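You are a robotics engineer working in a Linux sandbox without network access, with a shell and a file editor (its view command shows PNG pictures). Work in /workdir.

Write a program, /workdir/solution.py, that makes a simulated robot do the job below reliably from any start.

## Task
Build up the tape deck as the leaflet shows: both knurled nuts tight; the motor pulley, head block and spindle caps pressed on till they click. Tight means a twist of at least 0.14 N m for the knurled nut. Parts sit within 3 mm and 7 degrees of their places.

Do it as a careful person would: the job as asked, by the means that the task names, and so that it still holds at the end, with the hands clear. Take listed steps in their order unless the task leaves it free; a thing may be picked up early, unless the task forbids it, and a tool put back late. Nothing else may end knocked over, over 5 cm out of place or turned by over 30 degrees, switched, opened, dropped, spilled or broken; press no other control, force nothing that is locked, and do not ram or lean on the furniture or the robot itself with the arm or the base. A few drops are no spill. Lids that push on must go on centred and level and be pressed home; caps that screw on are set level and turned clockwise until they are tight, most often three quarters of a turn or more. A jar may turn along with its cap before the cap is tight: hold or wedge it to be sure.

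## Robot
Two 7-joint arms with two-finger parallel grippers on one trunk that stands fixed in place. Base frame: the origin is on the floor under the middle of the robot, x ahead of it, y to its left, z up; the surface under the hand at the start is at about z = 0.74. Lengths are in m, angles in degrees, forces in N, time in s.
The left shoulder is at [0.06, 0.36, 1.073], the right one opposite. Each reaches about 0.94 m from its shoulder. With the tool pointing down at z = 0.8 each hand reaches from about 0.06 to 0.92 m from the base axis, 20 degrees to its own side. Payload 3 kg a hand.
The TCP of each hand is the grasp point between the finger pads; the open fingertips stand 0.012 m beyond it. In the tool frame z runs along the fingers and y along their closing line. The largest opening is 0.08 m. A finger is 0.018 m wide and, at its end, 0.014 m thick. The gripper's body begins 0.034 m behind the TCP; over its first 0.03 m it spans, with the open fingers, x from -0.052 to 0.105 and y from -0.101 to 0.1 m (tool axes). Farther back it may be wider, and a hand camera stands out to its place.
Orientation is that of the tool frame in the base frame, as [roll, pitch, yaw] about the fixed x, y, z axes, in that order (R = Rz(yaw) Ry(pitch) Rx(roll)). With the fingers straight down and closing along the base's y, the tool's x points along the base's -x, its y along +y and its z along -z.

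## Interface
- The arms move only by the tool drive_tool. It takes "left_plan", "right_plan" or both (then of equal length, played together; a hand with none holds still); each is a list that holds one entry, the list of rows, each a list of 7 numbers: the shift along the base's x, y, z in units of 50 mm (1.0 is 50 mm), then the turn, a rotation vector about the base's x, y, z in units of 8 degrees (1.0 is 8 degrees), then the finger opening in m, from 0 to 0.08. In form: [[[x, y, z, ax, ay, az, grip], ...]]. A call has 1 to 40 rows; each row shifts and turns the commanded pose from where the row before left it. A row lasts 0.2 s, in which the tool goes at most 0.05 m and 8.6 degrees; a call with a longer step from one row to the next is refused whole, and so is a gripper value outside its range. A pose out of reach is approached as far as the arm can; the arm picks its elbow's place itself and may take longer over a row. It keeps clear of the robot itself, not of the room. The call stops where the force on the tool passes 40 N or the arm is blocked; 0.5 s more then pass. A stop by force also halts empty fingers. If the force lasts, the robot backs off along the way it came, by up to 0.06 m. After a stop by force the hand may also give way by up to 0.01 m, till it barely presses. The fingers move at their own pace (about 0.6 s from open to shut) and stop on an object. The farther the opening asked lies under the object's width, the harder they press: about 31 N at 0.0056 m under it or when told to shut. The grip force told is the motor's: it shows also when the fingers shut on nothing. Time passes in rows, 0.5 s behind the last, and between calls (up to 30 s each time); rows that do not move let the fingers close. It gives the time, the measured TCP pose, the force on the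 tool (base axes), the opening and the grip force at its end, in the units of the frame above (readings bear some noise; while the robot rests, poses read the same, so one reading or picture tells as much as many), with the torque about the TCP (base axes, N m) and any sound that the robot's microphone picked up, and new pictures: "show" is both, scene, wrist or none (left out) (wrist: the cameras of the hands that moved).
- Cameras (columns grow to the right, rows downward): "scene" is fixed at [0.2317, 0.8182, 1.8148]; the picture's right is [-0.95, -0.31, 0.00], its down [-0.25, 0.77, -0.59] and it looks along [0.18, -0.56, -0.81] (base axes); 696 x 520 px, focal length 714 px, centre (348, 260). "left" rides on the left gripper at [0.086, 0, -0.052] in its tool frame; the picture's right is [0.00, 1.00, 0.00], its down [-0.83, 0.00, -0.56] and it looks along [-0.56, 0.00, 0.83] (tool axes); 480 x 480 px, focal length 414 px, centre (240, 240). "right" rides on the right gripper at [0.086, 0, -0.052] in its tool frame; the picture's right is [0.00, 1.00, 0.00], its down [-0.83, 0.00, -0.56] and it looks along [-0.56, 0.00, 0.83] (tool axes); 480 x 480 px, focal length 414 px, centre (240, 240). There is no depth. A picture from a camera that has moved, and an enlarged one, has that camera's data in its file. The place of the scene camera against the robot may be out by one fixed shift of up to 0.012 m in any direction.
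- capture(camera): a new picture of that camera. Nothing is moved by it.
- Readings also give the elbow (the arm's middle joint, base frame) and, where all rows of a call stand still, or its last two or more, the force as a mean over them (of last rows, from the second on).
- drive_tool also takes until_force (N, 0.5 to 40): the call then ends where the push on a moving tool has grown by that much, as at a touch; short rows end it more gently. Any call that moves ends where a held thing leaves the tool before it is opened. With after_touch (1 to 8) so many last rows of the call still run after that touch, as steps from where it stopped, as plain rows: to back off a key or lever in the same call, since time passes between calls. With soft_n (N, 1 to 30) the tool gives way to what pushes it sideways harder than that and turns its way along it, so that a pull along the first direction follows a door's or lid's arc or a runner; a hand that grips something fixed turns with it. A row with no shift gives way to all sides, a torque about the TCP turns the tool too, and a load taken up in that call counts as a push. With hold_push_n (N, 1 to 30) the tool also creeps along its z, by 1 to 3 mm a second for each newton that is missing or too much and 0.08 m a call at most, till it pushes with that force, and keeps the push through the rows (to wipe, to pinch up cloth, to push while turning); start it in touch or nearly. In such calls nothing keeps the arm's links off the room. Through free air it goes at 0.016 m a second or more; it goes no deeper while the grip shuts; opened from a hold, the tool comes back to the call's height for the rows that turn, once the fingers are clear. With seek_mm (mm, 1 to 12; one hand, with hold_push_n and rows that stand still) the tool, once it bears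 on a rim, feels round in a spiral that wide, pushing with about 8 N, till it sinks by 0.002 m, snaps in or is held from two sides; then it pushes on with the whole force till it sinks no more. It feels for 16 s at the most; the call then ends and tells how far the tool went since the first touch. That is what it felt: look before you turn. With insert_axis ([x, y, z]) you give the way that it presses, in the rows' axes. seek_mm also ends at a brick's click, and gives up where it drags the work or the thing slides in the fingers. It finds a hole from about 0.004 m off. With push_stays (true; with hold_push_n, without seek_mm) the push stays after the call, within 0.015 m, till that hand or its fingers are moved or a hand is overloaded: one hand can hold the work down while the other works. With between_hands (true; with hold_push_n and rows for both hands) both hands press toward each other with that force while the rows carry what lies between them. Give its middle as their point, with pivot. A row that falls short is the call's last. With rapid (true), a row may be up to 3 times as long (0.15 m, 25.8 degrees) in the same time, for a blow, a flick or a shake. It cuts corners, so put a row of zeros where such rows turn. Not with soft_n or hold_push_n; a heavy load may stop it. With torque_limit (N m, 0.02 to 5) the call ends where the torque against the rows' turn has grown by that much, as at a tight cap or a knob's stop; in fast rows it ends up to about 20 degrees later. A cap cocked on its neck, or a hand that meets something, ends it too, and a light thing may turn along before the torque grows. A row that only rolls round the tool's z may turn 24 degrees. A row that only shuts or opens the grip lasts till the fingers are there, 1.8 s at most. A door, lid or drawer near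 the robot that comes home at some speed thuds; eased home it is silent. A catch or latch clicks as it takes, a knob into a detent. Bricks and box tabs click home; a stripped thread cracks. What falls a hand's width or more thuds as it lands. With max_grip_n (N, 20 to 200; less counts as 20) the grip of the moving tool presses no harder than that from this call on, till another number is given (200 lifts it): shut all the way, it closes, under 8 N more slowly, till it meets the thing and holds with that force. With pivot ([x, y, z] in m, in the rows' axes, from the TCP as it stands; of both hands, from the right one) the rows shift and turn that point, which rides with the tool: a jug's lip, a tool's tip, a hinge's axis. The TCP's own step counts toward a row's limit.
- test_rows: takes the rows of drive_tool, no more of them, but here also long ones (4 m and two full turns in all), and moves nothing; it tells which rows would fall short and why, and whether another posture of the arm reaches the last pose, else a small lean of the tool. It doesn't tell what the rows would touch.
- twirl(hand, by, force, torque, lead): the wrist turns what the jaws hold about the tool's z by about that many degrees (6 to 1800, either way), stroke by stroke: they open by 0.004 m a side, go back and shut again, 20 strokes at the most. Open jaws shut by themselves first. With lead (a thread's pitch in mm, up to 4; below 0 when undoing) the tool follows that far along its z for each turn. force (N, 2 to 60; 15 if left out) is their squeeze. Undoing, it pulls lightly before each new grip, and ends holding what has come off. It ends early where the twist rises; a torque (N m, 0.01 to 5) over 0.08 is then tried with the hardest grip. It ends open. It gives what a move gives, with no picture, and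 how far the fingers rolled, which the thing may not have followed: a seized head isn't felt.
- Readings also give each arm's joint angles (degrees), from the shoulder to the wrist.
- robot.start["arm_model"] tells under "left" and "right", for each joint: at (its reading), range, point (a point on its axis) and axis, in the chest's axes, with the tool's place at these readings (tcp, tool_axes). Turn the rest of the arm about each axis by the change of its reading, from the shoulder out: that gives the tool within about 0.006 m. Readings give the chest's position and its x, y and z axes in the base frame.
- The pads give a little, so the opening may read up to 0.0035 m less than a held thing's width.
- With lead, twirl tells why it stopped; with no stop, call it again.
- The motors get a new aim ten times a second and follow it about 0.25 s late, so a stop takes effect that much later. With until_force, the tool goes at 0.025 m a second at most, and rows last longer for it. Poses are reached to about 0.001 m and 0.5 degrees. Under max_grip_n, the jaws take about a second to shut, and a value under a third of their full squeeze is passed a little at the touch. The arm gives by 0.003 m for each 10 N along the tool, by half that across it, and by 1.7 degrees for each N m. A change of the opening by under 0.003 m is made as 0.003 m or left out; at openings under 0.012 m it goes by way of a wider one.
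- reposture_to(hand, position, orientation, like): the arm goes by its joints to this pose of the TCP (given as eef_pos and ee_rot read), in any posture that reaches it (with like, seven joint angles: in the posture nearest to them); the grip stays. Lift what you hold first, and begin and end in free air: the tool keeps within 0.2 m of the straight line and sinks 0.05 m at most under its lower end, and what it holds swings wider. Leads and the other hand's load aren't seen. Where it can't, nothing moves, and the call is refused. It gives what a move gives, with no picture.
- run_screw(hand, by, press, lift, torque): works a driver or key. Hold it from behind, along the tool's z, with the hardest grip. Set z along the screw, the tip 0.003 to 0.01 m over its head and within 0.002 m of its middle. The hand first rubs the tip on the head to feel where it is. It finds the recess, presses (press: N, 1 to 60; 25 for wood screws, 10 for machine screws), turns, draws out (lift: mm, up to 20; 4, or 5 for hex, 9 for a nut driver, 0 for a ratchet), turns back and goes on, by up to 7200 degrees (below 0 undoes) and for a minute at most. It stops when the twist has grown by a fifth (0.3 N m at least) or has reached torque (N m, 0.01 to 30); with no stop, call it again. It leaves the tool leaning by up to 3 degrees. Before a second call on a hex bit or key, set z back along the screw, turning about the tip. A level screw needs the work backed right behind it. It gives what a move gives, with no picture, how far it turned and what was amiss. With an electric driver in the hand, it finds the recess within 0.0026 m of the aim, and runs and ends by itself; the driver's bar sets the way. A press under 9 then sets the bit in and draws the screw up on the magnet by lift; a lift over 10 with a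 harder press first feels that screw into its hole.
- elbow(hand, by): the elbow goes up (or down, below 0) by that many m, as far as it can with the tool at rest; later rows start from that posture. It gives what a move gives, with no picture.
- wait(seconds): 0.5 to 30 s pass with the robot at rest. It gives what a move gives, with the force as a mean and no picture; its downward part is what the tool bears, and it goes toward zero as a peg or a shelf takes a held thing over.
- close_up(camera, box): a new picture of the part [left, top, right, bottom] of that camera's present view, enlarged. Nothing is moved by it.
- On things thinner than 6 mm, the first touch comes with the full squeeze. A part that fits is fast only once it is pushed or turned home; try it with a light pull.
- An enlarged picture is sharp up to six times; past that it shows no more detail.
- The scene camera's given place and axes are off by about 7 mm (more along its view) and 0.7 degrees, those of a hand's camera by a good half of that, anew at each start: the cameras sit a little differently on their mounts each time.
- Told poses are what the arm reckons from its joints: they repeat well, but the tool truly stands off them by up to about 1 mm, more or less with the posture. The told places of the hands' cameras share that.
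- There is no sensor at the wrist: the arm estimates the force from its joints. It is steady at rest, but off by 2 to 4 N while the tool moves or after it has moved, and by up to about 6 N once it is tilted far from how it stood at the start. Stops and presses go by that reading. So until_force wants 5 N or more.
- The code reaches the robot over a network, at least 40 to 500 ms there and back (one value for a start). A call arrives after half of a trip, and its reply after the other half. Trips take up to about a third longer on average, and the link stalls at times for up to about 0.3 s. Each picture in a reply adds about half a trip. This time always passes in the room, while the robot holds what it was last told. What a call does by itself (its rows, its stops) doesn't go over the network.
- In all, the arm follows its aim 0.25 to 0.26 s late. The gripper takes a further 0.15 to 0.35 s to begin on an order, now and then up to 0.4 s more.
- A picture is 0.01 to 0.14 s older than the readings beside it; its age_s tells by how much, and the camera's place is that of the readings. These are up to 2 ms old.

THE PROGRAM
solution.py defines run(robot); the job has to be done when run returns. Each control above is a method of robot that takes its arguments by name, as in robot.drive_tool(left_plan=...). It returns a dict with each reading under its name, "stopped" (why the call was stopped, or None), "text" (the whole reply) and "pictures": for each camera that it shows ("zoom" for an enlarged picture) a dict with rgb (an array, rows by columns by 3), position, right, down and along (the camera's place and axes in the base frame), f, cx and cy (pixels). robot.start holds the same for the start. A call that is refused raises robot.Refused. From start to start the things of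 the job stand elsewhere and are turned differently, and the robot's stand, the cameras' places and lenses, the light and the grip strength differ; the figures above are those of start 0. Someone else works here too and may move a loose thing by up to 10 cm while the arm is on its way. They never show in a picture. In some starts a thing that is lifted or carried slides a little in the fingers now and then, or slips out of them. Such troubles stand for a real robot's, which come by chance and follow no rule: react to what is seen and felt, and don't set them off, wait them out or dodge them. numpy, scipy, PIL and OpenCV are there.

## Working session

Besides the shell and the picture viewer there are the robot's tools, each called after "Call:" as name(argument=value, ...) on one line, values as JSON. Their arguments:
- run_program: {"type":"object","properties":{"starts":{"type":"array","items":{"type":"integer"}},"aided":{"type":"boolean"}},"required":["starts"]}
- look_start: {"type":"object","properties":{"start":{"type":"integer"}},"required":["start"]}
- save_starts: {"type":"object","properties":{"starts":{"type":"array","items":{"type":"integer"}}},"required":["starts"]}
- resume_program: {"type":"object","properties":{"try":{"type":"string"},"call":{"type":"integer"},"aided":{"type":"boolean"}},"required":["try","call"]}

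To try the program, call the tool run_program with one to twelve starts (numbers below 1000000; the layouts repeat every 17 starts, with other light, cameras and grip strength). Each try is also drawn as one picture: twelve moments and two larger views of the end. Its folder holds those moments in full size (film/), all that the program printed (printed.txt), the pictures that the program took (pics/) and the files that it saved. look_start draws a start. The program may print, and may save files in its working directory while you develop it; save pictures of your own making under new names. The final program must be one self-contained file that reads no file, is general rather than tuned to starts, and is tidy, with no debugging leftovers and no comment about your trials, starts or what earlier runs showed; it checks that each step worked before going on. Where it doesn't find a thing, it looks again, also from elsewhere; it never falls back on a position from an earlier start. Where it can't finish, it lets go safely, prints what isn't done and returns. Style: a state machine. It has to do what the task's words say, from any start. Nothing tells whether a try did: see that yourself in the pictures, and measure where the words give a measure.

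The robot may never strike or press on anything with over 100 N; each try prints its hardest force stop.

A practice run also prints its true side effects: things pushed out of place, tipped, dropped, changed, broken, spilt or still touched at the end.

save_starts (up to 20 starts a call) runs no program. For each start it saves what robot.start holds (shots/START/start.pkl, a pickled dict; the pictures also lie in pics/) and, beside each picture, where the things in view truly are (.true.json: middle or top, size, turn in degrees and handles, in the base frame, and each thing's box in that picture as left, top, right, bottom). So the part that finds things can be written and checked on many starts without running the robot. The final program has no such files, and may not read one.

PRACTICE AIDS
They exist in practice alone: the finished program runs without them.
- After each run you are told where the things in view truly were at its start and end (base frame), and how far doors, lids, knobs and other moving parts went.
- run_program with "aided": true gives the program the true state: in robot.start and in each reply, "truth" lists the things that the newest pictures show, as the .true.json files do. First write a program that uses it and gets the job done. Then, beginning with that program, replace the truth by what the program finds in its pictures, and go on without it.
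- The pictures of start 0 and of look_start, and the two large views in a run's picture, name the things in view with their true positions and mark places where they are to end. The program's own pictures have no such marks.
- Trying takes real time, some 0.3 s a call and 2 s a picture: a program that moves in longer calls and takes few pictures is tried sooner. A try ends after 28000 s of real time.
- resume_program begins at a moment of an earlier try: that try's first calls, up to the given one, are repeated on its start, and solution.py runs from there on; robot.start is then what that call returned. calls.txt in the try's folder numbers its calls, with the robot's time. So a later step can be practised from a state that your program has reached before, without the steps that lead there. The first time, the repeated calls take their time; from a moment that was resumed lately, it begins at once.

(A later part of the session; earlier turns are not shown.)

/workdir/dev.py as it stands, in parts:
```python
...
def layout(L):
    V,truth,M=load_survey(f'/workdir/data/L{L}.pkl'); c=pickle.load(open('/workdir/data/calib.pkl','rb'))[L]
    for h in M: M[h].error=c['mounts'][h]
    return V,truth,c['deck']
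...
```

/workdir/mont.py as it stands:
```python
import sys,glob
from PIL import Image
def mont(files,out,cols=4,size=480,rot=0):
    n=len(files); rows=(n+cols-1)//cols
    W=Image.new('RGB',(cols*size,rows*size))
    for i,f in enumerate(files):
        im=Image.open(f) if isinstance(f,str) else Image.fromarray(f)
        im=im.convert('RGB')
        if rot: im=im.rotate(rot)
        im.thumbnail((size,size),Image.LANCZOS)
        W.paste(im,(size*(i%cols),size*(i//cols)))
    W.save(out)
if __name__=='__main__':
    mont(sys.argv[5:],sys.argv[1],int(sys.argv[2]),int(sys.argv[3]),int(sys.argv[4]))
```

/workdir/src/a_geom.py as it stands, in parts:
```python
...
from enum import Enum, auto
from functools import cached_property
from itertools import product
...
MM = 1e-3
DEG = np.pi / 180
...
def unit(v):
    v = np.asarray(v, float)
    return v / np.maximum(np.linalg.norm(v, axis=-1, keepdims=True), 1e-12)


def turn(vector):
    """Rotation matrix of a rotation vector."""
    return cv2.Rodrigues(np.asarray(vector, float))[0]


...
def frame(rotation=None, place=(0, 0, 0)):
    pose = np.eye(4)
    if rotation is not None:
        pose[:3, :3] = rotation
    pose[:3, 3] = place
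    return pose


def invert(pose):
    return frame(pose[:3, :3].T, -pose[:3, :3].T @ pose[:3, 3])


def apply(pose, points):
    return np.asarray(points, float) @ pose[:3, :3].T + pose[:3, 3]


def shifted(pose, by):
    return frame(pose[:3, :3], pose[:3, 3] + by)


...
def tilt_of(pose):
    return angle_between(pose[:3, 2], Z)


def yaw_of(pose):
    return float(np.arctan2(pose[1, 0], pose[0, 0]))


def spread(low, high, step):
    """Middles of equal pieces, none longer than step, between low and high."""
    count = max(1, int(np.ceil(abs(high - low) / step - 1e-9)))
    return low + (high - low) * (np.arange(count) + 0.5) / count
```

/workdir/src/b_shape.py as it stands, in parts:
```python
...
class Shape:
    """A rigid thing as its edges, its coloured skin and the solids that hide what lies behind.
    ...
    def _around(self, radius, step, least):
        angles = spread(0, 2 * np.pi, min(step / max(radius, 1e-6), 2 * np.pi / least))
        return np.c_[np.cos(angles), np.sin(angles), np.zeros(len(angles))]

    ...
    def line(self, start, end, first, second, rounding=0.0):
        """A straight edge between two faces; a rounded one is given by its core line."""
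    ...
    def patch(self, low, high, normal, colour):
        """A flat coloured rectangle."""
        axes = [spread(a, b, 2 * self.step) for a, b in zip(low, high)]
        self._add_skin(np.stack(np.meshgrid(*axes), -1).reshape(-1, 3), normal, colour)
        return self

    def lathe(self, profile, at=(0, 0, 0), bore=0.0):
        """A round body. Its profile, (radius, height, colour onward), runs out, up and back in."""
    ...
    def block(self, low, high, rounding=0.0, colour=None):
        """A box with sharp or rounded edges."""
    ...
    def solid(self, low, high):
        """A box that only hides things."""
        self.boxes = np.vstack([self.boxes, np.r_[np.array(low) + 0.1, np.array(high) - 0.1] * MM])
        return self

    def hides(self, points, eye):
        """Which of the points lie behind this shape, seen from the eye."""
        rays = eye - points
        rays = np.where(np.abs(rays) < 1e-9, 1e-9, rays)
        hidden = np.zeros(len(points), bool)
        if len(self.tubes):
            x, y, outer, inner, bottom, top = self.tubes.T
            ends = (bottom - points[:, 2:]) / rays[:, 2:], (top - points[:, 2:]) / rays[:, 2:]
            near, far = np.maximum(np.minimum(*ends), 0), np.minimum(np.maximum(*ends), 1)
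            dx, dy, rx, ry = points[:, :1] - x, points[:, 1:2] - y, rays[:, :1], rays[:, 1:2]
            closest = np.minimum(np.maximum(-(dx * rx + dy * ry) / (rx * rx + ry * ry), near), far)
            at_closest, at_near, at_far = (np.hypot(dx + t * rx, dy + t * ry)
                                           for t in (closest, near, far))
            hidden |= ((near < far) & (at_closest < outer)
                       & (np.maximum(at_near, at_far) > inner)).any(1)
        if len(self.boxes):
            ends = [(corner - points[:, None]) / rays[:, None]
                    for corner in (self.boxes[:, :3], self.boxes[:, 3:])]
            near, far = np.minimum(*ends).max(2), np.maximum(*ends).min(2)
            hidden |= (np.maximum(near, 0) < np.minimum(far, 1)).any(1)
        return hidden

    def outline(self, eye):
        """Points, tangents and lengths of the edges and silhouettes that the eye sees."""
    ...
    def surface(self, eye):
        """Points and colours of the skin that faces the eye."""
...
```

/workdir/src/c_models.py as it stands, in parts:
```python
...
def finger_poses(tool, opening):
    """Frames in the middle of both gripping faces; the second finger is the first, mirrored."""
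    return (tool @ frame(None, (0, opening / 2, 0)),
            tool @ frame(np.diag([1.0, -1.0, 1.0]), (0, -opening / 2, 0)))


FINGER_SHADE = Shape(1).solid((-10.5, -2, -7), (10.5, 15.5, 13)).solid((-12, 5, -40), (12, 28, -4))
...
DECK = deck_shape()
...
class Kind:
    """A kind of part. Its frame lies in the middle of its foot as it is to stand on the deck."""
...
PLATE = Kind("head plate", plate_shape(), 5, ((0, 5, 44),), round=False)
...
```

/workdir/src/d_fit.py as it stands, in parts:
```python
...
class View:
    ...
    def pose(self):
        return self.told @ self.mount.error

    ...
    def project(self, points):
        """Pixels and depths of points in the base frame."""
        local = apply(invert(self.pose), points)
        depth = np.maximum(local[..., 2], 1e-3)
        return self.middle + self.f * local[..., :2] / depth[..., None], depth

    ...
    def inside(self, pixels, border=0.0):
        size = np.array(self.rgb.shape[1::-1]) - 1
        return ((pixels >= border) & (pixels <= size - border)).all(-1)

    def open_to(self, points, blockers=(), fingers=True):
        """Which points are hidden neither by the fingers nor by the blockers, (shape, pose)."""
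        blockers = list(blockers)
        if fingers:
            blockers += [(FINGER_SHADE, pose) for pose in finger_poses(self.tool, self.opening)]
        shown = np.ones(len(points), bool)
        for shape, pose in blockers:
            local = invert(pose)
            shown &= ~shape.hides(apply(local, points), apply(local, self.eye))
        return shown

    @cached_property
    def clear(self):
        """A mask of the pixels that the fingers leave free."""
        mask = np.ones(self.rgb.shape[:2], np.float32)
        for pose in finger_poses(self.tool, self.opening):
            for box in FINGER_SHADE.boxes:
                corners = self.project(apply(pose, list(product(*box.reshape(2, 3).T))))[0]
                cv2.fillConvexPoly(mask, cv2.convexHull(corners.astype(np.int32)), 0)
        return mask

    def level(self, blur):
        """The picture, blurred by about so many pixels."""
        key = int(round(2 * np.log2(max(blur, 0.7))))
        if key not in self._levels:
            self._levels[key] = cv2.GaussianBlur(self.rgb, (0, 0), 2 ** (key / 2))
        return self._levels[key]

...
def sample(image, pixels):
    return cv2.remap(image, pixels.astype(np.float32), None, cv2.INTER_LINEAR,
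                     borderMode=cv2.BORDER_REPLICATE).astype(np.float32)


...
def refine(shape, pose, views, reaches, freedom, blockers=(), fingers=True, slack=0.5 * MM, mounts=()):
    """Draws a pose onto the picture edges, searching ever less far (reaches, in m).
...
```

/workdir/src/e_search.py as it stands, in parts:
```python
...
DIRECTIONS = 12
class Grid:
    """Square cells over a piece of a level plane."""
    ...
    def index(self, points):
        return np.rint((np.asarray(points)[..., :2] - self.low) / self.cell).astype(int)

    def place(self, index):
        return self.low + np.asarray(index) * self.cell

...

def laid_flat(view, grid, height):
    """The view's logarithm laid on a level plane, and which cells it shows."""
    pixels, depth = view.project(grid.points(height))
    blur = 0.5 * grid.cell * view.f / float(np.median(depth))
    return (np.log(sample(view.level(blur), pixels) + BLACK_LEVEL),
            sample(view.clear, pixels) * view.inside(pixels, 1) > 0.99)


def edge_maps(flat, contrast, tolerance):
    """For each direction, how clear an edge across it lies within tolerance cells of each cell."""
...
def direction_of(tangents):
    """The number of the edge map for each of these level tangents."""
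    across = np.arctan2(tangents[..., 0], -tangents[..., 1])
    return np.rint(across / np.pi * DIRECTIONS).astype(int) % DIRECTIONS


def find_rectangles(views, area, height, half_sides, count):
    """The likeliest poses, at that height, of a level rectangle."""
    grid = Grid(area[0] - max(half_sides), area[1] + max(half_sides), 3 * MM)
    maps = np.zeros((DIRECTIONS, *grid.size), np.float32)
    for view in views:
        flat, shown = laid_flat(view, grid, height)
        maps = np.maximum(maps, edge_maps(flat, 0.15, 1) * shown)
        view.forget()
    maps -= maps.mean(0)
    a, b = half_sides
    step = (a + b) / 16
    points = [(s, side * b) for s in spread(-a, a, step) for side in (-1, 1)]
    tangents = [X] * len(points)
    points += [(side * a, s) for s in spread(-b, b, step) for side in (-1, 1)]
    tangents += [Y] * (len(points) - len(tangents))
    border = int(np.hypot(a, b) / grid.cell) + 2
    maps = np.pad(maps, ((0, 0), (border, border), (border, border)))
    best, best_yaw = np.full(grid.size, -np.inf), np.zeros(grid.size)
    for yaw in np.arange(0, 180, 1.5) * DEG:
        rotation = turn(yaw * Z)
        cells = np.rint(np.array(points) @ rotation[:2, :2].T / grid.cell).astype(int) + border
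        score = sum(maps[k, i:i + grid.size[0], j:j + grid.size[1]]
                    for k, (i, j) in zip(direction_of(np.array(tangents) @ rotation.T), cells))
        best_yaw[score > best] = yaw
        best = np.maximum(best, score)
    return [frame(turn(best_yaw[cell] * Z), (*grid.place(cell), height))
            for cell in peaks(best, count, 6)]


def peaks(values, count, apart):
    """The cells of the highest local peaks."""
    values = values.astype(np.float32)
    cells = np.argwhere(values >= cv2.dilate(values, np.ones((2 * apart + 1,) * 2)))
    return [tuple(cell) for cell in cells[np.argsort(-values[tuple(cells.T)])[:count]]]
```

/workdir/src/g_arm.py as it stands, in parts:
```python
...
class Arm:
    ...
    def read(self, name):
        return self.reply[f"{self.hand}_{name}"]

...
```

View /workdir/v/a.png

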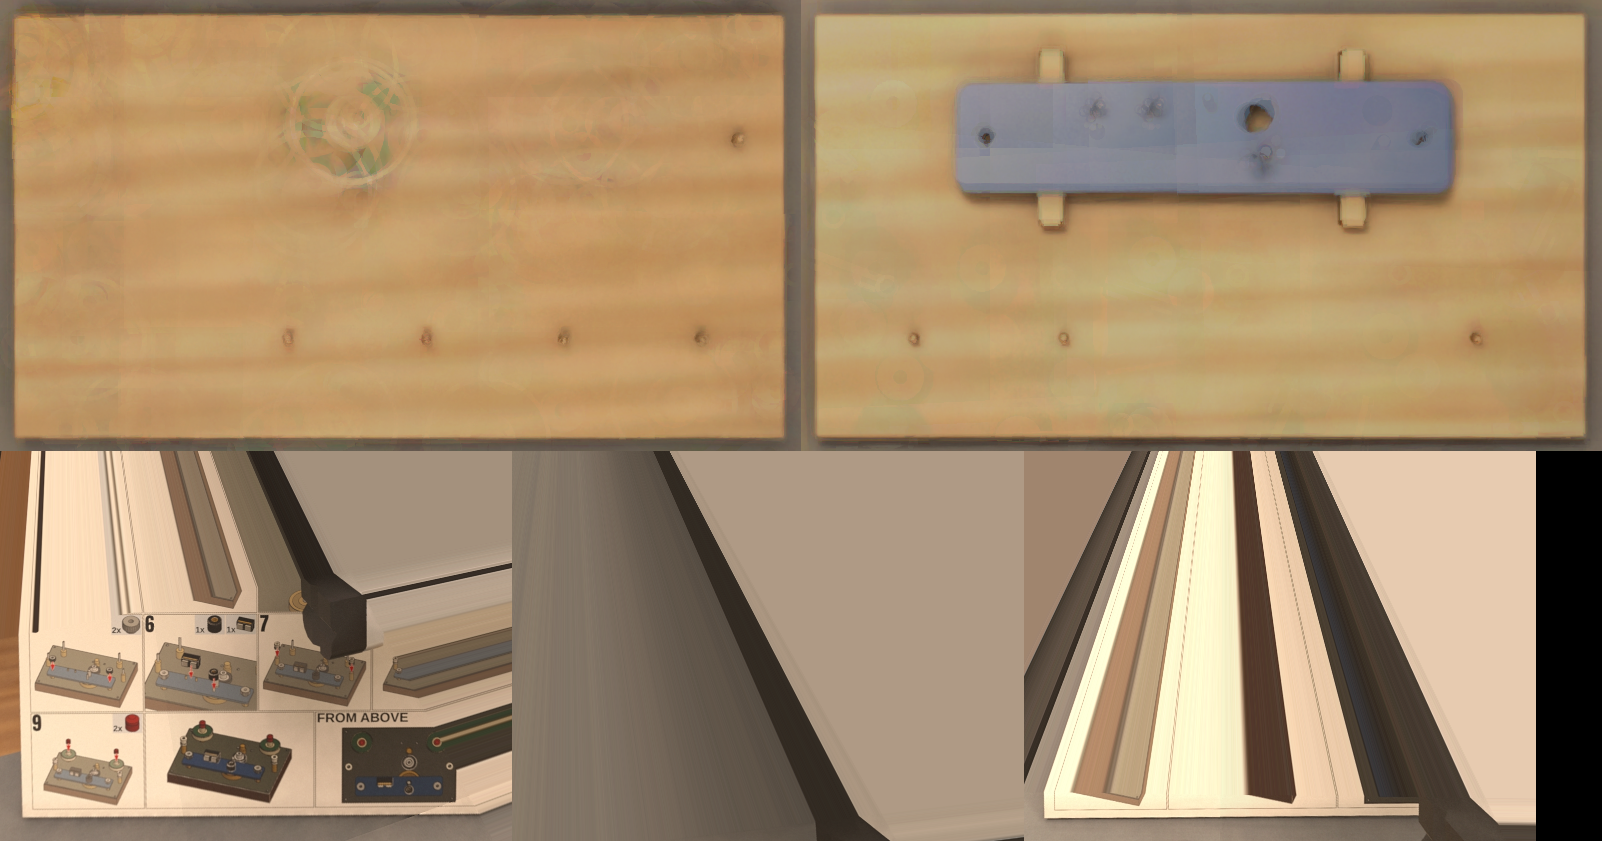

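```bash
cd /workdir; python - <<'E'
s=open('src/c_models.py').read()
s=s.rstrip()+'''


def board_shape(pegs, bars=()):
    shape = Shape(3.0).block((-155, -85, 0), (155, 85, BOARD_TOP), colour="wood")
    shape.step = 1.0
    for peg in pegs:
        shape.lathe([(1.8, 0, "wood"), (1.8, 7, "wood"), (0, 7)], (*peg, BOARD_TOP))
    for x in bars:
        shape.block((x - 5, 0, BOARD_TOP), (x + 5, 70, BOARD_TOP + 12), colour="wood")
    return shape


BOARD_TOP = 10.0
BOARDS = (board_shape([(-45, -45), (10, -45), (65, -45), (120, -45), (135, 35)]),
          board_shape([(-115, -45), (-55, -45), (110, -45)], (-60, 60)))


def leaflet_shape():
    """The leaflet's frame lies in the middle of its foot line; it leans back toward x."""
    up = np.array([np.sin(LEAFLET_LEAN), 0, np.cos(LEAFLET_LEAN)])
    face, shape = np.cross(up, Y), Shape(4.0)
    for height, half_width in ((0, 210), (7, 203), (93, 203)):
        shape.line(height * up - half_width * Y, height * up + half_width * Y, face, face)
    for y in (-210, -203, 203, 210):
        shape.line(y * Y, y * Y + 200 * up, face, face)
    return shape


LEAFLET_LEAN, LEAFLET_HEIGHT = 30 * DEG, 0.27
LEAFLET = leaflet_shape()

# Other things on the bench, known only so that the hands keep off them.
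TIN = Kind("putty tin", Shape(1.5).lathe([(20, 0, "steel"), (20, 34, "red"), (0, 34)]), 34, ())
BOTTLE = Kind("bottle", Shape(2.0).lathe(
    [(16, 0, "blue"), (16, 12, "white"), (16, 42, "blue"), (16, 56, "blue"), (9, 66, "white"),
     (9, 84, "white"), (0, 84)]), 84, ())
BRUSH = Kind("brush", Shape(2.0).block((-40, -15, 0), (40, 15, 38), 3, "wood"), 38, (), round=False)
BYSTANDERS = (TIN, BOTTLE, BRUSH)

# Ranges of log(red / green), log(green / blue) and brightness under the lights that occur.
COLOURS = {
    "black": ((0.03, 0.32), (0.03, 0.34), (0, 95)), "blue": ((-0.8, 0.05), (-0.6, -0.03), (20, 255)),
    "brass": ((0.12, 0.6), (0.58, 2.0), (20, 255)), "green": ((-0.4, -0.02), (0.2, 0.5), (40, 200)),
    "red": ((0.55, 3.0), (-0.1, 0.7), (15, 255)), "steel": ((-0.06, 0.22), (-0.06, 0.26), (50, 255)),
    "white": ((-0.06, 0.24), (-0.06, 0.32), (110, 255)), "yellow": ((0.0, 0.22), (0.42, 1.5), (90, 255)),
    "wood": ((0.15, 0.45), (0.28, 0.7), (60, 255)),
}


'''
open('src/c_models.py','w').write(s)

s=open('src/e_search.py').read()
i=s.index('def find_rectangles'); j=s.index('def peaks')
s=s[:i]+'''def peaks(values, count, apart):
    """The cells of the highest local peaks."""
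    values = values.astype(np.float32)
    cells = np.argwhere(values >= cv2.dilate(values, np.ones((2 * apart + 1,) * 2)))
    return [tuple(cell) for cell in cells[np.argsort(-values[tuple(cells.T)])[:count]]]


def find_figures(views, area, height, strokes, yaws, count):
    """The likeliest poses of a level figure of strokes, (start, end, weight), at that height."""
    points, tangents, weights = (np.array(column) for column in zip(*(
        (start + s * (end - start), end - start, weight) for start, end, weight in strokes
        for s in spread(0, 1, 15 * MM / np.linalg.norm(end - start)))))
    size = np.linalg.norm(points, axis=1).max()
    grid = Grid(area[0] - size, area[1] + size, 3 * MM)
    maps = np.zeros((DIRECTIONS, *grid.size), np.float32)
    for view in views:
        flat, shown = laid_flat(view, grid, height)
        maps = np.maximum(maps, edge_maps(flat, 0.15, 1) * shown)
    maps -= maps.mean(0)
    border = int(size / grid.cell)
    rows, columns = np.array(grid.size) - 2 * border - 2
    best, best_yaw = np.full((rows, columns), -np.inf), np.zeros((rows, columns))
    for yaw in yaws:
        rotation = turn(yaw * Z)
        cells = np.rint((points @ rotation.T)[:, :2] / grid.cell).astype(int) + border + 1
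        score = sum(weight * maps[k, i:i + rows, j:j + columns] for weight, k, (i, j)
                    in zip(weights.astype(np.float32), direction_of(tangents @ rotation.T), cells))
        best_yaw[score > best] = yaw
        best = np.maximum(best, score)
    return [frame(turn(best_yaw[cell] * Z), (*grid.place(np.add(cell, border + 1)), height))
            for cell in peaks(best, count, 8)]


def find_rectangles(views, area, top, half_sides, count):
    """The likeliest poses of a thing with a rectangular top; each also turned half round."""
    corners = np.array([(1, 1, 0), (-1, 1, 0), (-1, -1, 0), (1, -1, 0)]) * (*half_sides, 0) * MM
    strokes = [(start, end, 1) for start, end in zip(corners, np.roll(corners, 1, 0))]
    return [pose @ frame(turn(yaw * Z)) for pose in find_figures(
        views, area, top, strokes, np.arange(-90, 90, 1.5) * DEG, count) for yaw in (0, np.pi)]


def colour_fit(rgb, ranges):
    """How well these picture values lie within the ranges of a colour, from 0 to 1."""
    red, green, blue = np.moveaxis(np.log(rgb + 12), -1, 0)
    values = np.stack([red - green, green - blue, rgb.mean(-1)], -1)
    outside = np.maximum(np.maximum(ranges[..., 0] - values, values - ranges[..., 1]), 0)
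    return np.exp(-0.5 * ((outside / (0.06, 0.08, 22)) ** 2).sum(-1))


def colour_match(shape, pose, view, blockers=(), fingers=True):
    """The sum of colour fits over the skin in view, and the number of points."""
    points, colours = shape.surface(apply(invert(pose), view.eye))
    points = apply(pose, points)
    pixels = view.project(points)[0]
    shown = view.inside(pixels) & view.open_to(points, blockers, fingers)
    if not shown.any():
        return 0.0, 0
    ranges = np.array([COLOURS[colour] for colour in colours[shown]])
    return colour_fit(sample(view.level(1), pixels[None, shown])[0], ranges).sum(), shown.sum()


def busy_spots(views, grid, height, allowed, count):
    """Places on a level plane where edges of several directions meet."""
    total, seen = np.zeros(grid.size, np.float32), np.zeros(grid.size, np.float32)
    for view in views:
        flat, shown = laid_flat(view, grid, height)
        shown = cv2.erode(shown.astype(np.uint8), np.ones((5, 5)))
        dx, dy = (cv2.Sobel(flat, cv2.CV_32F, k, 1 - k, scale=0.25) for k in (0, 1))
        xx, xy, yy = (dx * dx).sum(2), (dx * dy).sum(2), (dy * dy).sum(2)
        xx, xy, yy = (cv2.GaussianBlur(shown * part / (xx + yy + 0.2 ** 2), (0, 0), 6 * MM / grid.cell)
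                      for part in (xx, xy, yy))
        total += shown * (xx + yy - np.hypot(xx - yy, 2 * xy))
        seen += shown
    busy = allowed * cv2.GaussianBlur(total / np.maximum(seen, 1), (0, 0), 2)
    return [grid.place(cell) for cell in peaks(busy, count, int(9 * MM / grid.cell)) if busy[cell] > 0.04]


@cache
def attitudes(kind):
    """The ways that a kind may lie: rotations, and how high its middle then is."""
    def turned(tips, count):
        return [turn(yaw * Z) @ turn(np.array(tip) * DEG)
                for tip in tips for yaw in np.arange(count) * 2 * np.pi / count]

    if kind in BYSTANDERS:
        rotations = turned([0 * X], 1 if kind.round else 24)
    elif not kind.round:
        rotations = turned([0 * X, 90 * X, -90 * X, 180 * X, 90 * Y, -90 * Y], 24) + turned(
            [27 * X, -27 * X, 27 * Y, -27 * Y], 18)
    elif kind.reversible:
        rotations = turned([0 * X], 1) + turned([35 * X, 60 * X], 10) + turned([90 * X], 24)[:12]
    else:
        rotations = (turned([0 * X, 180 * X], 1) + turned([28 * X, 58 * X, 120 * X, 148 * X], 12)
                     + turned([90 * X], 24))
    rotations = np.array(rotations)
    return rotations, -((kind.shape.edges[:, :3] - kind.middle) @ rotations[:, 2].T).min(0)


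@cache
def aspect(kind, polar, azimuth):
    """A fixed number of outline and skin points, about the middle, as seen from that way (degrees)."""
    eye = kind.middle + 0.3 * turn(azimuth * DEG * Z) @ turn(polar * DEG * Y) @ Z
    points, tangents, lengths = kind.shape.outline(eye)
    lengths = lengths * np.linalg.norm(np.cross(tangents, unit(eye - points)), axis=1)
    chosen = np.searchsorted(np.cumsum(lengths), spread(0, lengths.sum(), lengths.sum() / 48))
    skin, colours = kind.shape.surface(eye)
    some = np.linspace(0, len(skin) - 1, 16).astype(int)
    names = list(COLOURS)
    return (np.r_[points[chosen], skin[some]] - kind.middle, tangents[chosen],
            [names.index(colour) for colour in colours[some]], lengths.sum())


def worth(support, colour):
    """What a mm of outline counts for, when so much of edges and colours agrees."""
    return support * (0.35 + 0.65 * colour) - 0.27


class Patch:
    """The views of the surroundings of a spot, laid flat, to try parts in all attitudes there."""

    def __init__(self, views, spot, radius, ground):
        self.spot, self.ground, self.level = np.array(spot[:2]), ground, ground + 10 * MM
        self.grid = Grid(self.spot - radius - 65 * MM, self.spot + radius + 65 * MM, MM)
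        self.reach = int(radius / MM)
        self.views, self.windows = views, []
        ranges = np.array(list(COLOURS.values()), np.float32)[:, None, None]
        for view in views:
            flat, shown = laid_flat(view, self.grid, self.level)
            colours = colour_fit(np.exp(flat[::2, ::2]) - BLACK_LEVEL, ranges).repeat(2, 1).repeat(2, 2)
            maps = np.r_[np.where(shown, edge_maps(flat, 0.14, 1), 0.35),
                         np.where(shown, colours[:, :flat.shape[0], :flat.shape[1]], 0.6)]
            self.windows.append(np.lib.stride_tricks.sliding_window_view(
                (255 * maps).astype(np.uint8), (2 * self.reach + 1,) * 2, (1, 2)))

    def guesses(self, kind, count):
        """The best (worth, pose) for a kind of part, each in another attitude."""
        rotations, heights = attitudes(kind)
        middles = np.c_[np.tile(self.spot, (len(heights), 1)), self.ground + heights]
        total = 0.0
        for view, windows in zip(self.views, self.windows):
            sight = np.einsum("hji,hj->hi", rotations, unit(view.eye - middles))
            polar = np.rint(np.arccos(sight[:, 2].clip(-1, 1)) / (10 * DEG)).astype(int) * 10
            azimuth = np.arctan2(sight[:, 1], sight[:, 0])
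            spin = Rotation.from_rotvec((azimuth * kind.round)[:, None] * Z).as_matrix()
            azimuth = np.rint(azimuth / (20 * DEG)).astype(int) * 20 * (not kind.round)
            points, tangents, colours, lengths = (
                np.array(column) for column in zip(*map(partial(aspect, kind), polar, azimuth)))
            to_base = (rotations @ spin).transpose(0, 2, 1)
            rays, tangents = points @ to_base + middles[:, None] - view.eye, tangents @ to_base
            rays = rays / rays[..., 2:]
            tangents = tangents - rays[:, :tangents.shape[1]] * tangents[..., 2:]
            cells = self.grid.index(view.eye + rays * (self.level - view.eye[2])) - self.reach
            cells = cells.clip(0, windows.shape[1] - 1)
            found = windows[np.c_[direction_of(tangents), DIRECTIONS + colours], cells[..., 0], cells[..., 1]]
            support, colour = (part.sum(1, dtype=np.uint16) / np.float32(255 * part.shape[1])
                               for part in np.split(found, [tangents.shape[1]], 1))
            total = total + worth(support, colour) * np.sqrt(lengths)[:, None, None]
        best = total.reshape(len(total), -1).max(1) / len(self.views)
        guesses = []
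        for i in np.argsort(-best)[:count]:
            offset = (np.array(np.unravel_index(total[i].argmax(), total[i].shape)) - self.reach) * MM
            guesses.append((best[i], frame(rotations[i], middles[i] + (*offset, 0) - rotations[i] @ kind.middle)))
        return guesses


'''
open('src/e_search.py','w').write(s)
s=open('src/a_geom.py').read()
s=s.replace("from functools import cached_property","from functools import cache, cached_property, partial")
open('src/a_geom.py','w').write(s)
E
cat > t18.py <<'E'
from dev import *
AREA=np.array([[0.3,-0.45],[0.8,0.5]])
for L in range(17):
    V,truth,deck=layout(L); z=deck[2,3]
    S=[v for v in V if v.tag=='survey']
    t0=time.time()
    C=find_rectangles(S,AREA,z+.01,(155,85),6)
    res=[]
    for c in C:
        if yaw_of(c)**2>(np.pi/2)**2: continue
        f=refine(BOARDS[0],shifted(c,-0.01*Z),S,np.array([5,3,2,1])*MM,[.01,.01,.0005,1e-4,1e-4,.03],[(DECK,deck)],slack=0.7*MM)
        res.append(f)
    res.sort(key=lambda f:-f.support); F=[res[0]]+[f for f in res if np.linalg.norm(f.pose[:3,3]-res[0].pose[:3,3])>0.17][:1]
    F.sort(key=lambda f:f.pose[1,3])
    print(L,end=' ')
    for f in F:
        print([round(1e3*refine(B,f.pose@frame(turn(y*Z)),S,np.array([1.5,1])*MM,[.01,.01,.0005,1e-4,1e-4,.03],[(DECK,deck)],slack=0.7*MM).evidence) for B in BOARDS for y in (0,np.pi)],end=' ')
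    t1=time.time()
    strokes=[(-.21*Y,.21*Y,1),(.22*Y,.28*Y,-1.5),(-.28*Y,-.22*Y,-1.5)]
    C=find_figures(S,np.array([[deck[0,3]+0.08,deck[1,3]-0.2],[1.05,deck[1,3]+0.2]]),z,strokes,np.arange(-30,30,1)*DEG,8)
    R=[refine(LEAFLET,c,S,np.array([12,6,3,2,1.5])*MM,[.01,.02,.0005,1e-4,.03,.03],[(DECK,deck)],slack=0.7*MM) for c in C]
    f=max(R,key=lambda f:f.support)
    t=[t for t in truth if t['name']=='tape deck leaflet']
    print([round(r.support,2) for r in R],round(tilt_of(f.pose)/DEG,1),(apply(invert(f.pose),(*t[0]['centre'][:2],z))*1e3).round() if t else f.pose[:3,3],'t %.1f %.1f'%(t1-t0,time.time()-t1))
E
python t18.py
```

```text
0 [1410, 1282, 930, 842] [832, 881, 911, 541] [0.68, 0.26, 0.17, 0.19, 0.23, 0.21, 0.19, 0.18] 1.9 [95. -4.  2.] t 1.7 0.8
1 [1444, 1330, 956, 976] [1088, 1134, 1149, 825] [0.69, 0.28, 0.21, 0.2, 0.14, 0.2, 0.17, 0.2] 1.4 [96. -1.  1.] t 1.6 0.9
2 [1511, 1377, 1022, 980] [1227, 1232, 1307, 933] [0.74, 0.19, 0.28, 0.61, 0.1, 0.09, 0.1, 0.12] 3.7 [95.  0.  5.] t 1.5 0.9
3 [1029, 907, 481, 564] [1892, 1847, 1898, 1574] [0.73, 0.19, 0.25, 0.23, 0.44, 0.41, 0.2, 0.13] 3.5 [ 0.86 -0.05  0.74] t 1.6 0.8
4 [1252, 1155, 724, 568] [1083, 1144, 1169, 727] [0.69, 0.27, 0.2, 0.19, 0.21, 0.2, 0.2, 0.22] 0.7 [95.  7. -1.] t 1.7 0.7
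5 [1287, 1154, 787, 696] [1007, 1050, 1013, 516] [0.76, 0.32, 0.25, 0.21, 0.24, 0.21, 0.16, 0.14] 2.6 [94.  0.  3.] t 1.6 0.9
6 [-21, -37, -387, -395] [1055, 1091, 1138, 719] [0.71, 0.51, 0.18, 0.22, 0.35, 0.46, 0.28, 0.19] 0.8 [95. -6. -0.] t 1.5 0.9
7 [832, 778, 237, 109] [1124, 1153, 1154, 609] [0.69, 0.22, 0.25, 0.22, 0.19, 0.24, 0.22, 0.31] 2.2 [96. -7.  3.] t 1.7 0.9
8 [879, 846, 499, 468] [1165, 1192, 1217, 771] [0.73, 0.2, 0.24, 0.37, 0.51, 0.38, 0.31, 0.22] 3.4 [95.  1.  4.] t 1.9 0.9
9 [1177, 1044, 626, 708] [1017, 1008, 1007, 773] [0.73, 0.22, 0.58, 0.2, 0.2, 0.17, 0.3, 0.18] 4.8 [93.  6.  8.] t 1.8 0.9
10 [1145, 1042, 605, 645] [1501, 1512, 1516, 1114] [0.69, 0.44, 0.21, 0.25, 0.15, 0.17, 0.15, 0.22] 0.6 [95.  2. -0.] t 1.7 1.1
11 [321, 230, -333, -148] [1473, 1452, 1434, 999] [0.71, 0.17, 0.14, 0.18, 0.23, 0.24, 0.2, 0.19] 2.1 [94. -3.  3.] t 1.8 1.0
12 [1619, 1482, 1121, 1119] [1132, 1137, 1161, 795] [0.74, 0.29, 0.23, 0.24, 0.29, 0.2, 0.33, 0.11] 2.4 [0.85 0.01 0.74] t 1.8 0.9
13 [1820, 1687, 1418, 1381] [1162, 1146, 1173, 935] [0.77, 0.43, 0.16, 0.29, 0.23, 0.19, 0.26, 0.23] 2.7 [0.84 0.23 0.74] t 2.0 0.8
14 [1273, 1135, 799, 765] [1171, 1192, 1226, 865] [0.71, 0.21, 0.25, 0.18, 0.16, 0.23, 0.17, 0.18] 0.6 [95.  2. -1.] t 1.8 1.2
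15 [92, 415, 36, -52] [1124, 1164, 1354, 820] [0.72, 0.23, 0.25, 0.24, 0.23, 0.2, 0.26, 0.25] 3.8 [ 0.81 -0.01  0.74] t 2.0 0.9
16 [465, 426, 5, 4] [1468, 1482, 1516, 1075] [0.77, 0.19, 0.18, 0.22, 0.15, 0.28, 0.35, 0.18] 0.4 [96. -1. -1.] t 1.8 1.1
```

```bash
cd /workdir; python - <<'E'
s=open('src/c_models.py').read()
i=s.index('def leaflet_shape'); j=s.index('# Other things on the bench')
s=s[:i]+'''def leaflet_shape():
    """The leaflet's frame lies in the middle of its foot line; its printed face looks along -x."""
    shape = Shape(4.0).patch((0, -212, 0), (0, 212, 312), -X, "white").solid((0.5, -212, 0), (90, 212, 312))
    for height, half_width in ((0, 210), (7, 203), (93, 203)):
        shape.line((0, -half_width, height), (0, half_width, height), -X, -X)
    for y in (-210, -203, 203, 210):
        shape.line((0, y, 0), (0, y, 200), -X, -X)
    return shape


LEAFLET, LEAFLET_LEAN = leaflet_shape(), frame(turn(32 * DEG * Y))

'''+s[j:]
open('src/c_models.py','w').write(s)
s=open('src/d_fit.py').read()
i=s.index('    def open_to'); j=s.index('    def level(self')
s=s[:i]+'''    def finger_blockers(self):
        return [(FINGER_SHADE, pose) for pose in finger_poses(self.tool, self.opening)]

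    def open_to(self, points, blockers=(), fingers=True):
        """Which points are hidden neither by the fingers nor by the blockers, (shape, pose)."""
        shown = np.ones(len(points), bool)
        for shape, pose in [*blockers, *(self.finger_blockers() if fingers else ())]:
            local = invert(pose)
            shown &= ~shape.hides(apply(local, points), apply(local, self.eye))
        return shown

    def mask(self, blockers=()):
        """255 for the pixels that the fingers and the blockers leave free."""
        mask = np.full(self.rgb.shape[:2], 255, np.uint8)
        for shape, pose in [*blockers, *self.finger_blockers()]:
            for corners in shape.hulls:
                pixels = self.project(apply(pose, corners))[0].clip(-2e4, 2e4)
                cv2.fillConvexPoly(mask, cv2.convexHull(pixels.astype(np.int32)), 0)
        return mask

'''+s[j:]
open('src/d_fit.py','w').write(s)
s=open('src/b_shape.py').read()
s=s.replace('''    def hides(self''','''    @cached_property
    def hulls(self):
        """The corners of each solid."""
        around = self._around(1, 1, 12)
        return [np.array(list(product(*box.reshape(2, 3).T))) for box in self.boxes] + [
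            np.vstack([(x, y, z) + radius * around for z in (bottom, top)])
            for x, y, radius, _, bottom, top in self.tubes]

    def hides(self''')
open('src/b_shape.py','w').write(s)
s=open('src/e_search.py').read()
s=s.replace("def laid_flat(view, grid, height):","def laid_flat(view, grid, height, blockers=()):")
s=s.replace("sample(view.clear, pixels) * view.inside(pixels, 1) > 0.99)","(sample(view.mask(blockers), pixels) > 250) & view.inside(pixels, 1))")
s=s.replace("def busy_spots(views, grid, height, allowed, count):","def busy_spots(views, grid, height, blockers, count):")
s=s.replace('''        flat, shown = laid_flat(view, grid, height)
        shown = cv2.erode(shown.astype(np.uint8), np.ones((5, 5)))''','''        flat, shown = laid_flat(view, grid, height, blockers)
        shown = cv2.erode(shown.astype(np.uint8), np.ones((5, 5)))''')
s=s.replace("busy = allowed * cv2","busy = cv2")
s=s.replace("def __init__(self, views, spot, radius, ground):","def __init__(self, views, spot, radius, ground, blockers):")
s=s.replace("flat, shown = laid_flat(view, self.grid, self.level)","flat, shown = laid_flat(view, self.grid, self.level, blockers)")
open('src/e_search.py','w').write(s)
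E
cat > t19.py <<'E'
from dev import *
labels=pickle.load(open('data/labels.pkl','rb')); boards=pickle.load(open('data/boards.pkl','rb'))
FIX={}
for L in range(17):
    V,truth,deck=layout(L); z=deck[2,3]
    S=[v for v in V if v.tag=='survey']
    strokes=[(-.21*Y,.21*Y,1),(.22*Y,.28*Y,-1.5),(-.28*Y,-.22*Y,-1.5)]
    C=find_figures(S,np.array([[deck[0,3]+0.08,deck[1,3]-0.2],[1.05,deck[1,3]+0.2]]),z,strokes,np.arange(-30,30,1)*DEG,4)
    leaf=max([refine(LEAFLET,c@LEAFLET_LEAN,S,np.array([12,6,3,2,1.5])*MM,[.01,.02,.0005,.02,.02,.03],[(DECK,deck)],slack=0.7*MM) for c in C],key=lambda f:f.support).pose
    C=find_rectangles(S,np.array([[0.3,-0.5],[0.85,0.6]]),z+.027,(98,22),4)
    R=[refine(PLATE.shape,shifted(c,-0.005*Z),S,np.array([5,3,2,1])*MM,[.01,.01,.003,.03,.03,.03],[(DECK,deck)],slack=0.7*MM) for c in C]
    plate=max(R,key=lambda f:f.support).pose
    bl=[(DECK,deck),(LEAFLET,leaf),(PLATE.shape,plate)]
    b=boards[L]
    if abs(b[0][1,3]-b[1][1,3])<0.2:
        t=[t for t in truth if t['name']=='wheel board'][0]; b=[frame(turn(Z*(t['yaw']+90)*DEG),(*t['centre'][:2],z)),b[1]]
    FIX[L]=dict(leaf=leaf,plate=plate,boards=b)
    t0=time.time()
    g=Grid((min(b[0][0,3],b[1][0,3])-0.26,b[0][1,3]-0.32),(max(b[0][0,3],b[1][0,3])+0.32,b[1][1,3]+0.2),1.5*MM)
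    spots=np.array(busy_spots(S,g,z+0.015,bl,200))
    rank=[]
    for o in labels[L]:
        if o['name']=='head plate': continue
        d=np.linalg.norm(spots-o['truth']['centre'][:2],axis=1); ok=np.where(d<0.012)[0]
        rank.append((int(ok[0]) if len(ok) else (o['name'][:5],round(d.min()*1e3))))
    print(L,sorted([round(r.support,2) for r in R])[::-1][:3],len(spots),rank,'t %.1f'%(time.time()-t0))
pickle.dump(FIX,open('data/fix.pkl','wb'))
E
python t19.py
```

```text
0 [0.88, 0.77, 0.55] 143 [6, 1, 5, 2, 4, 10, 0, 13, 8, 3, ('head ', 16), 7, 9] t 0.5
1 [0.89, 0.77, 0.2] 134 [5, 1, 8, 7, 2, 10, 0, 16, 4, 6, ('head ', 14), 9, 3] t 0.5
2 [0.89, 0.76, 0.55] 107 [10, 3, 7, 9, 5, 2, 6, 11, 4, 0, ('head ', 16), 13, 1] t 0.4
3 [0.76, 0.65, 0.44] 104 [8, 9, 6, 14, 2, 4, 0, 13, 12, 5, 1, 11, 7] t 0.5
4 [0.87, 0.77, 0.54] 145 [16, 1, 6, 4, 3, 10, 0, 20, 7, 5, ('head ', 14), 9, 2] t 0.4
5 [0.9, 0.79, 0.63] 125 [4, 1, 3, 6, 9, 2, 0, 20, 11, 10, 15, 7, 8] t 0.5
6 [0.88, 0.77, 0.52] 140 [3, 1, 7, 2, 6, 8, 0, 17, 5, 4, ('head ', 12), 10, 9] t 0.4
7 [0.9, 0.78, 0.51] 133 [1, 2, 8, 3, 5, 10, 0, ('motor', 13), 6, 9, ('head ', 18), 7, 4] t 0.4
8 [0.86, 0.74, 0.38] 109 [7, 1, 6, 3, 11, 2, 0, 4, 5, 8, ('head ', 12), 9, 12] t 0.4
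9 [0.75, 0.67, 0.56] 128 [3, 0, 7, 9, 2, 8, 1, ('motor', 12), 10, 6, ('head ', 16), 5, 4] t 0.5
10 [0.81, 0.71, 0.36] 131 [7, 3, 5, 8, 2, 4, 0, 21, 9, 1, ('head ', 14), 11, 6] t 0.4
11 [0.73, 0.62, 0.33] 127 [11, 4, 1, 2, 9, 6, 0, 22, 3, 5, ('head ', 15), 10, 7] t 0.4
12 [0.86, 0.73, 0.49] 106 [14, 2, 4, 5, 3, 6, 0, 15, 12, 11, ('head ', 13), 10, 1] t 0.4
13 [0.8, 0.72, 0.44] 98 [11, 0, 4, 5, 2, 12, 1, ('motor', 12), 8, 3, ('head ', 16), 9, 6] t 0.5
14 [0.88, 0.76, 0.48] 151 [3, 1, 10, 2, 13, 9, 0, 12, 7, 5, ('head ', 12), 8, 6] t 0.4
15 [0.83, 0.73, 0.43] 132 [8, 0, 6, 2, 3, 4, 10, 20, 5, 1, ('head ', 13), 7, 14] t 0.4
16 [0.81, 0.71, 0.27] 138 [5, 1, 11, 4, 2, 12, 0, 19, 3, 15, ('head ', 15), 7, 9] t 0.4
```

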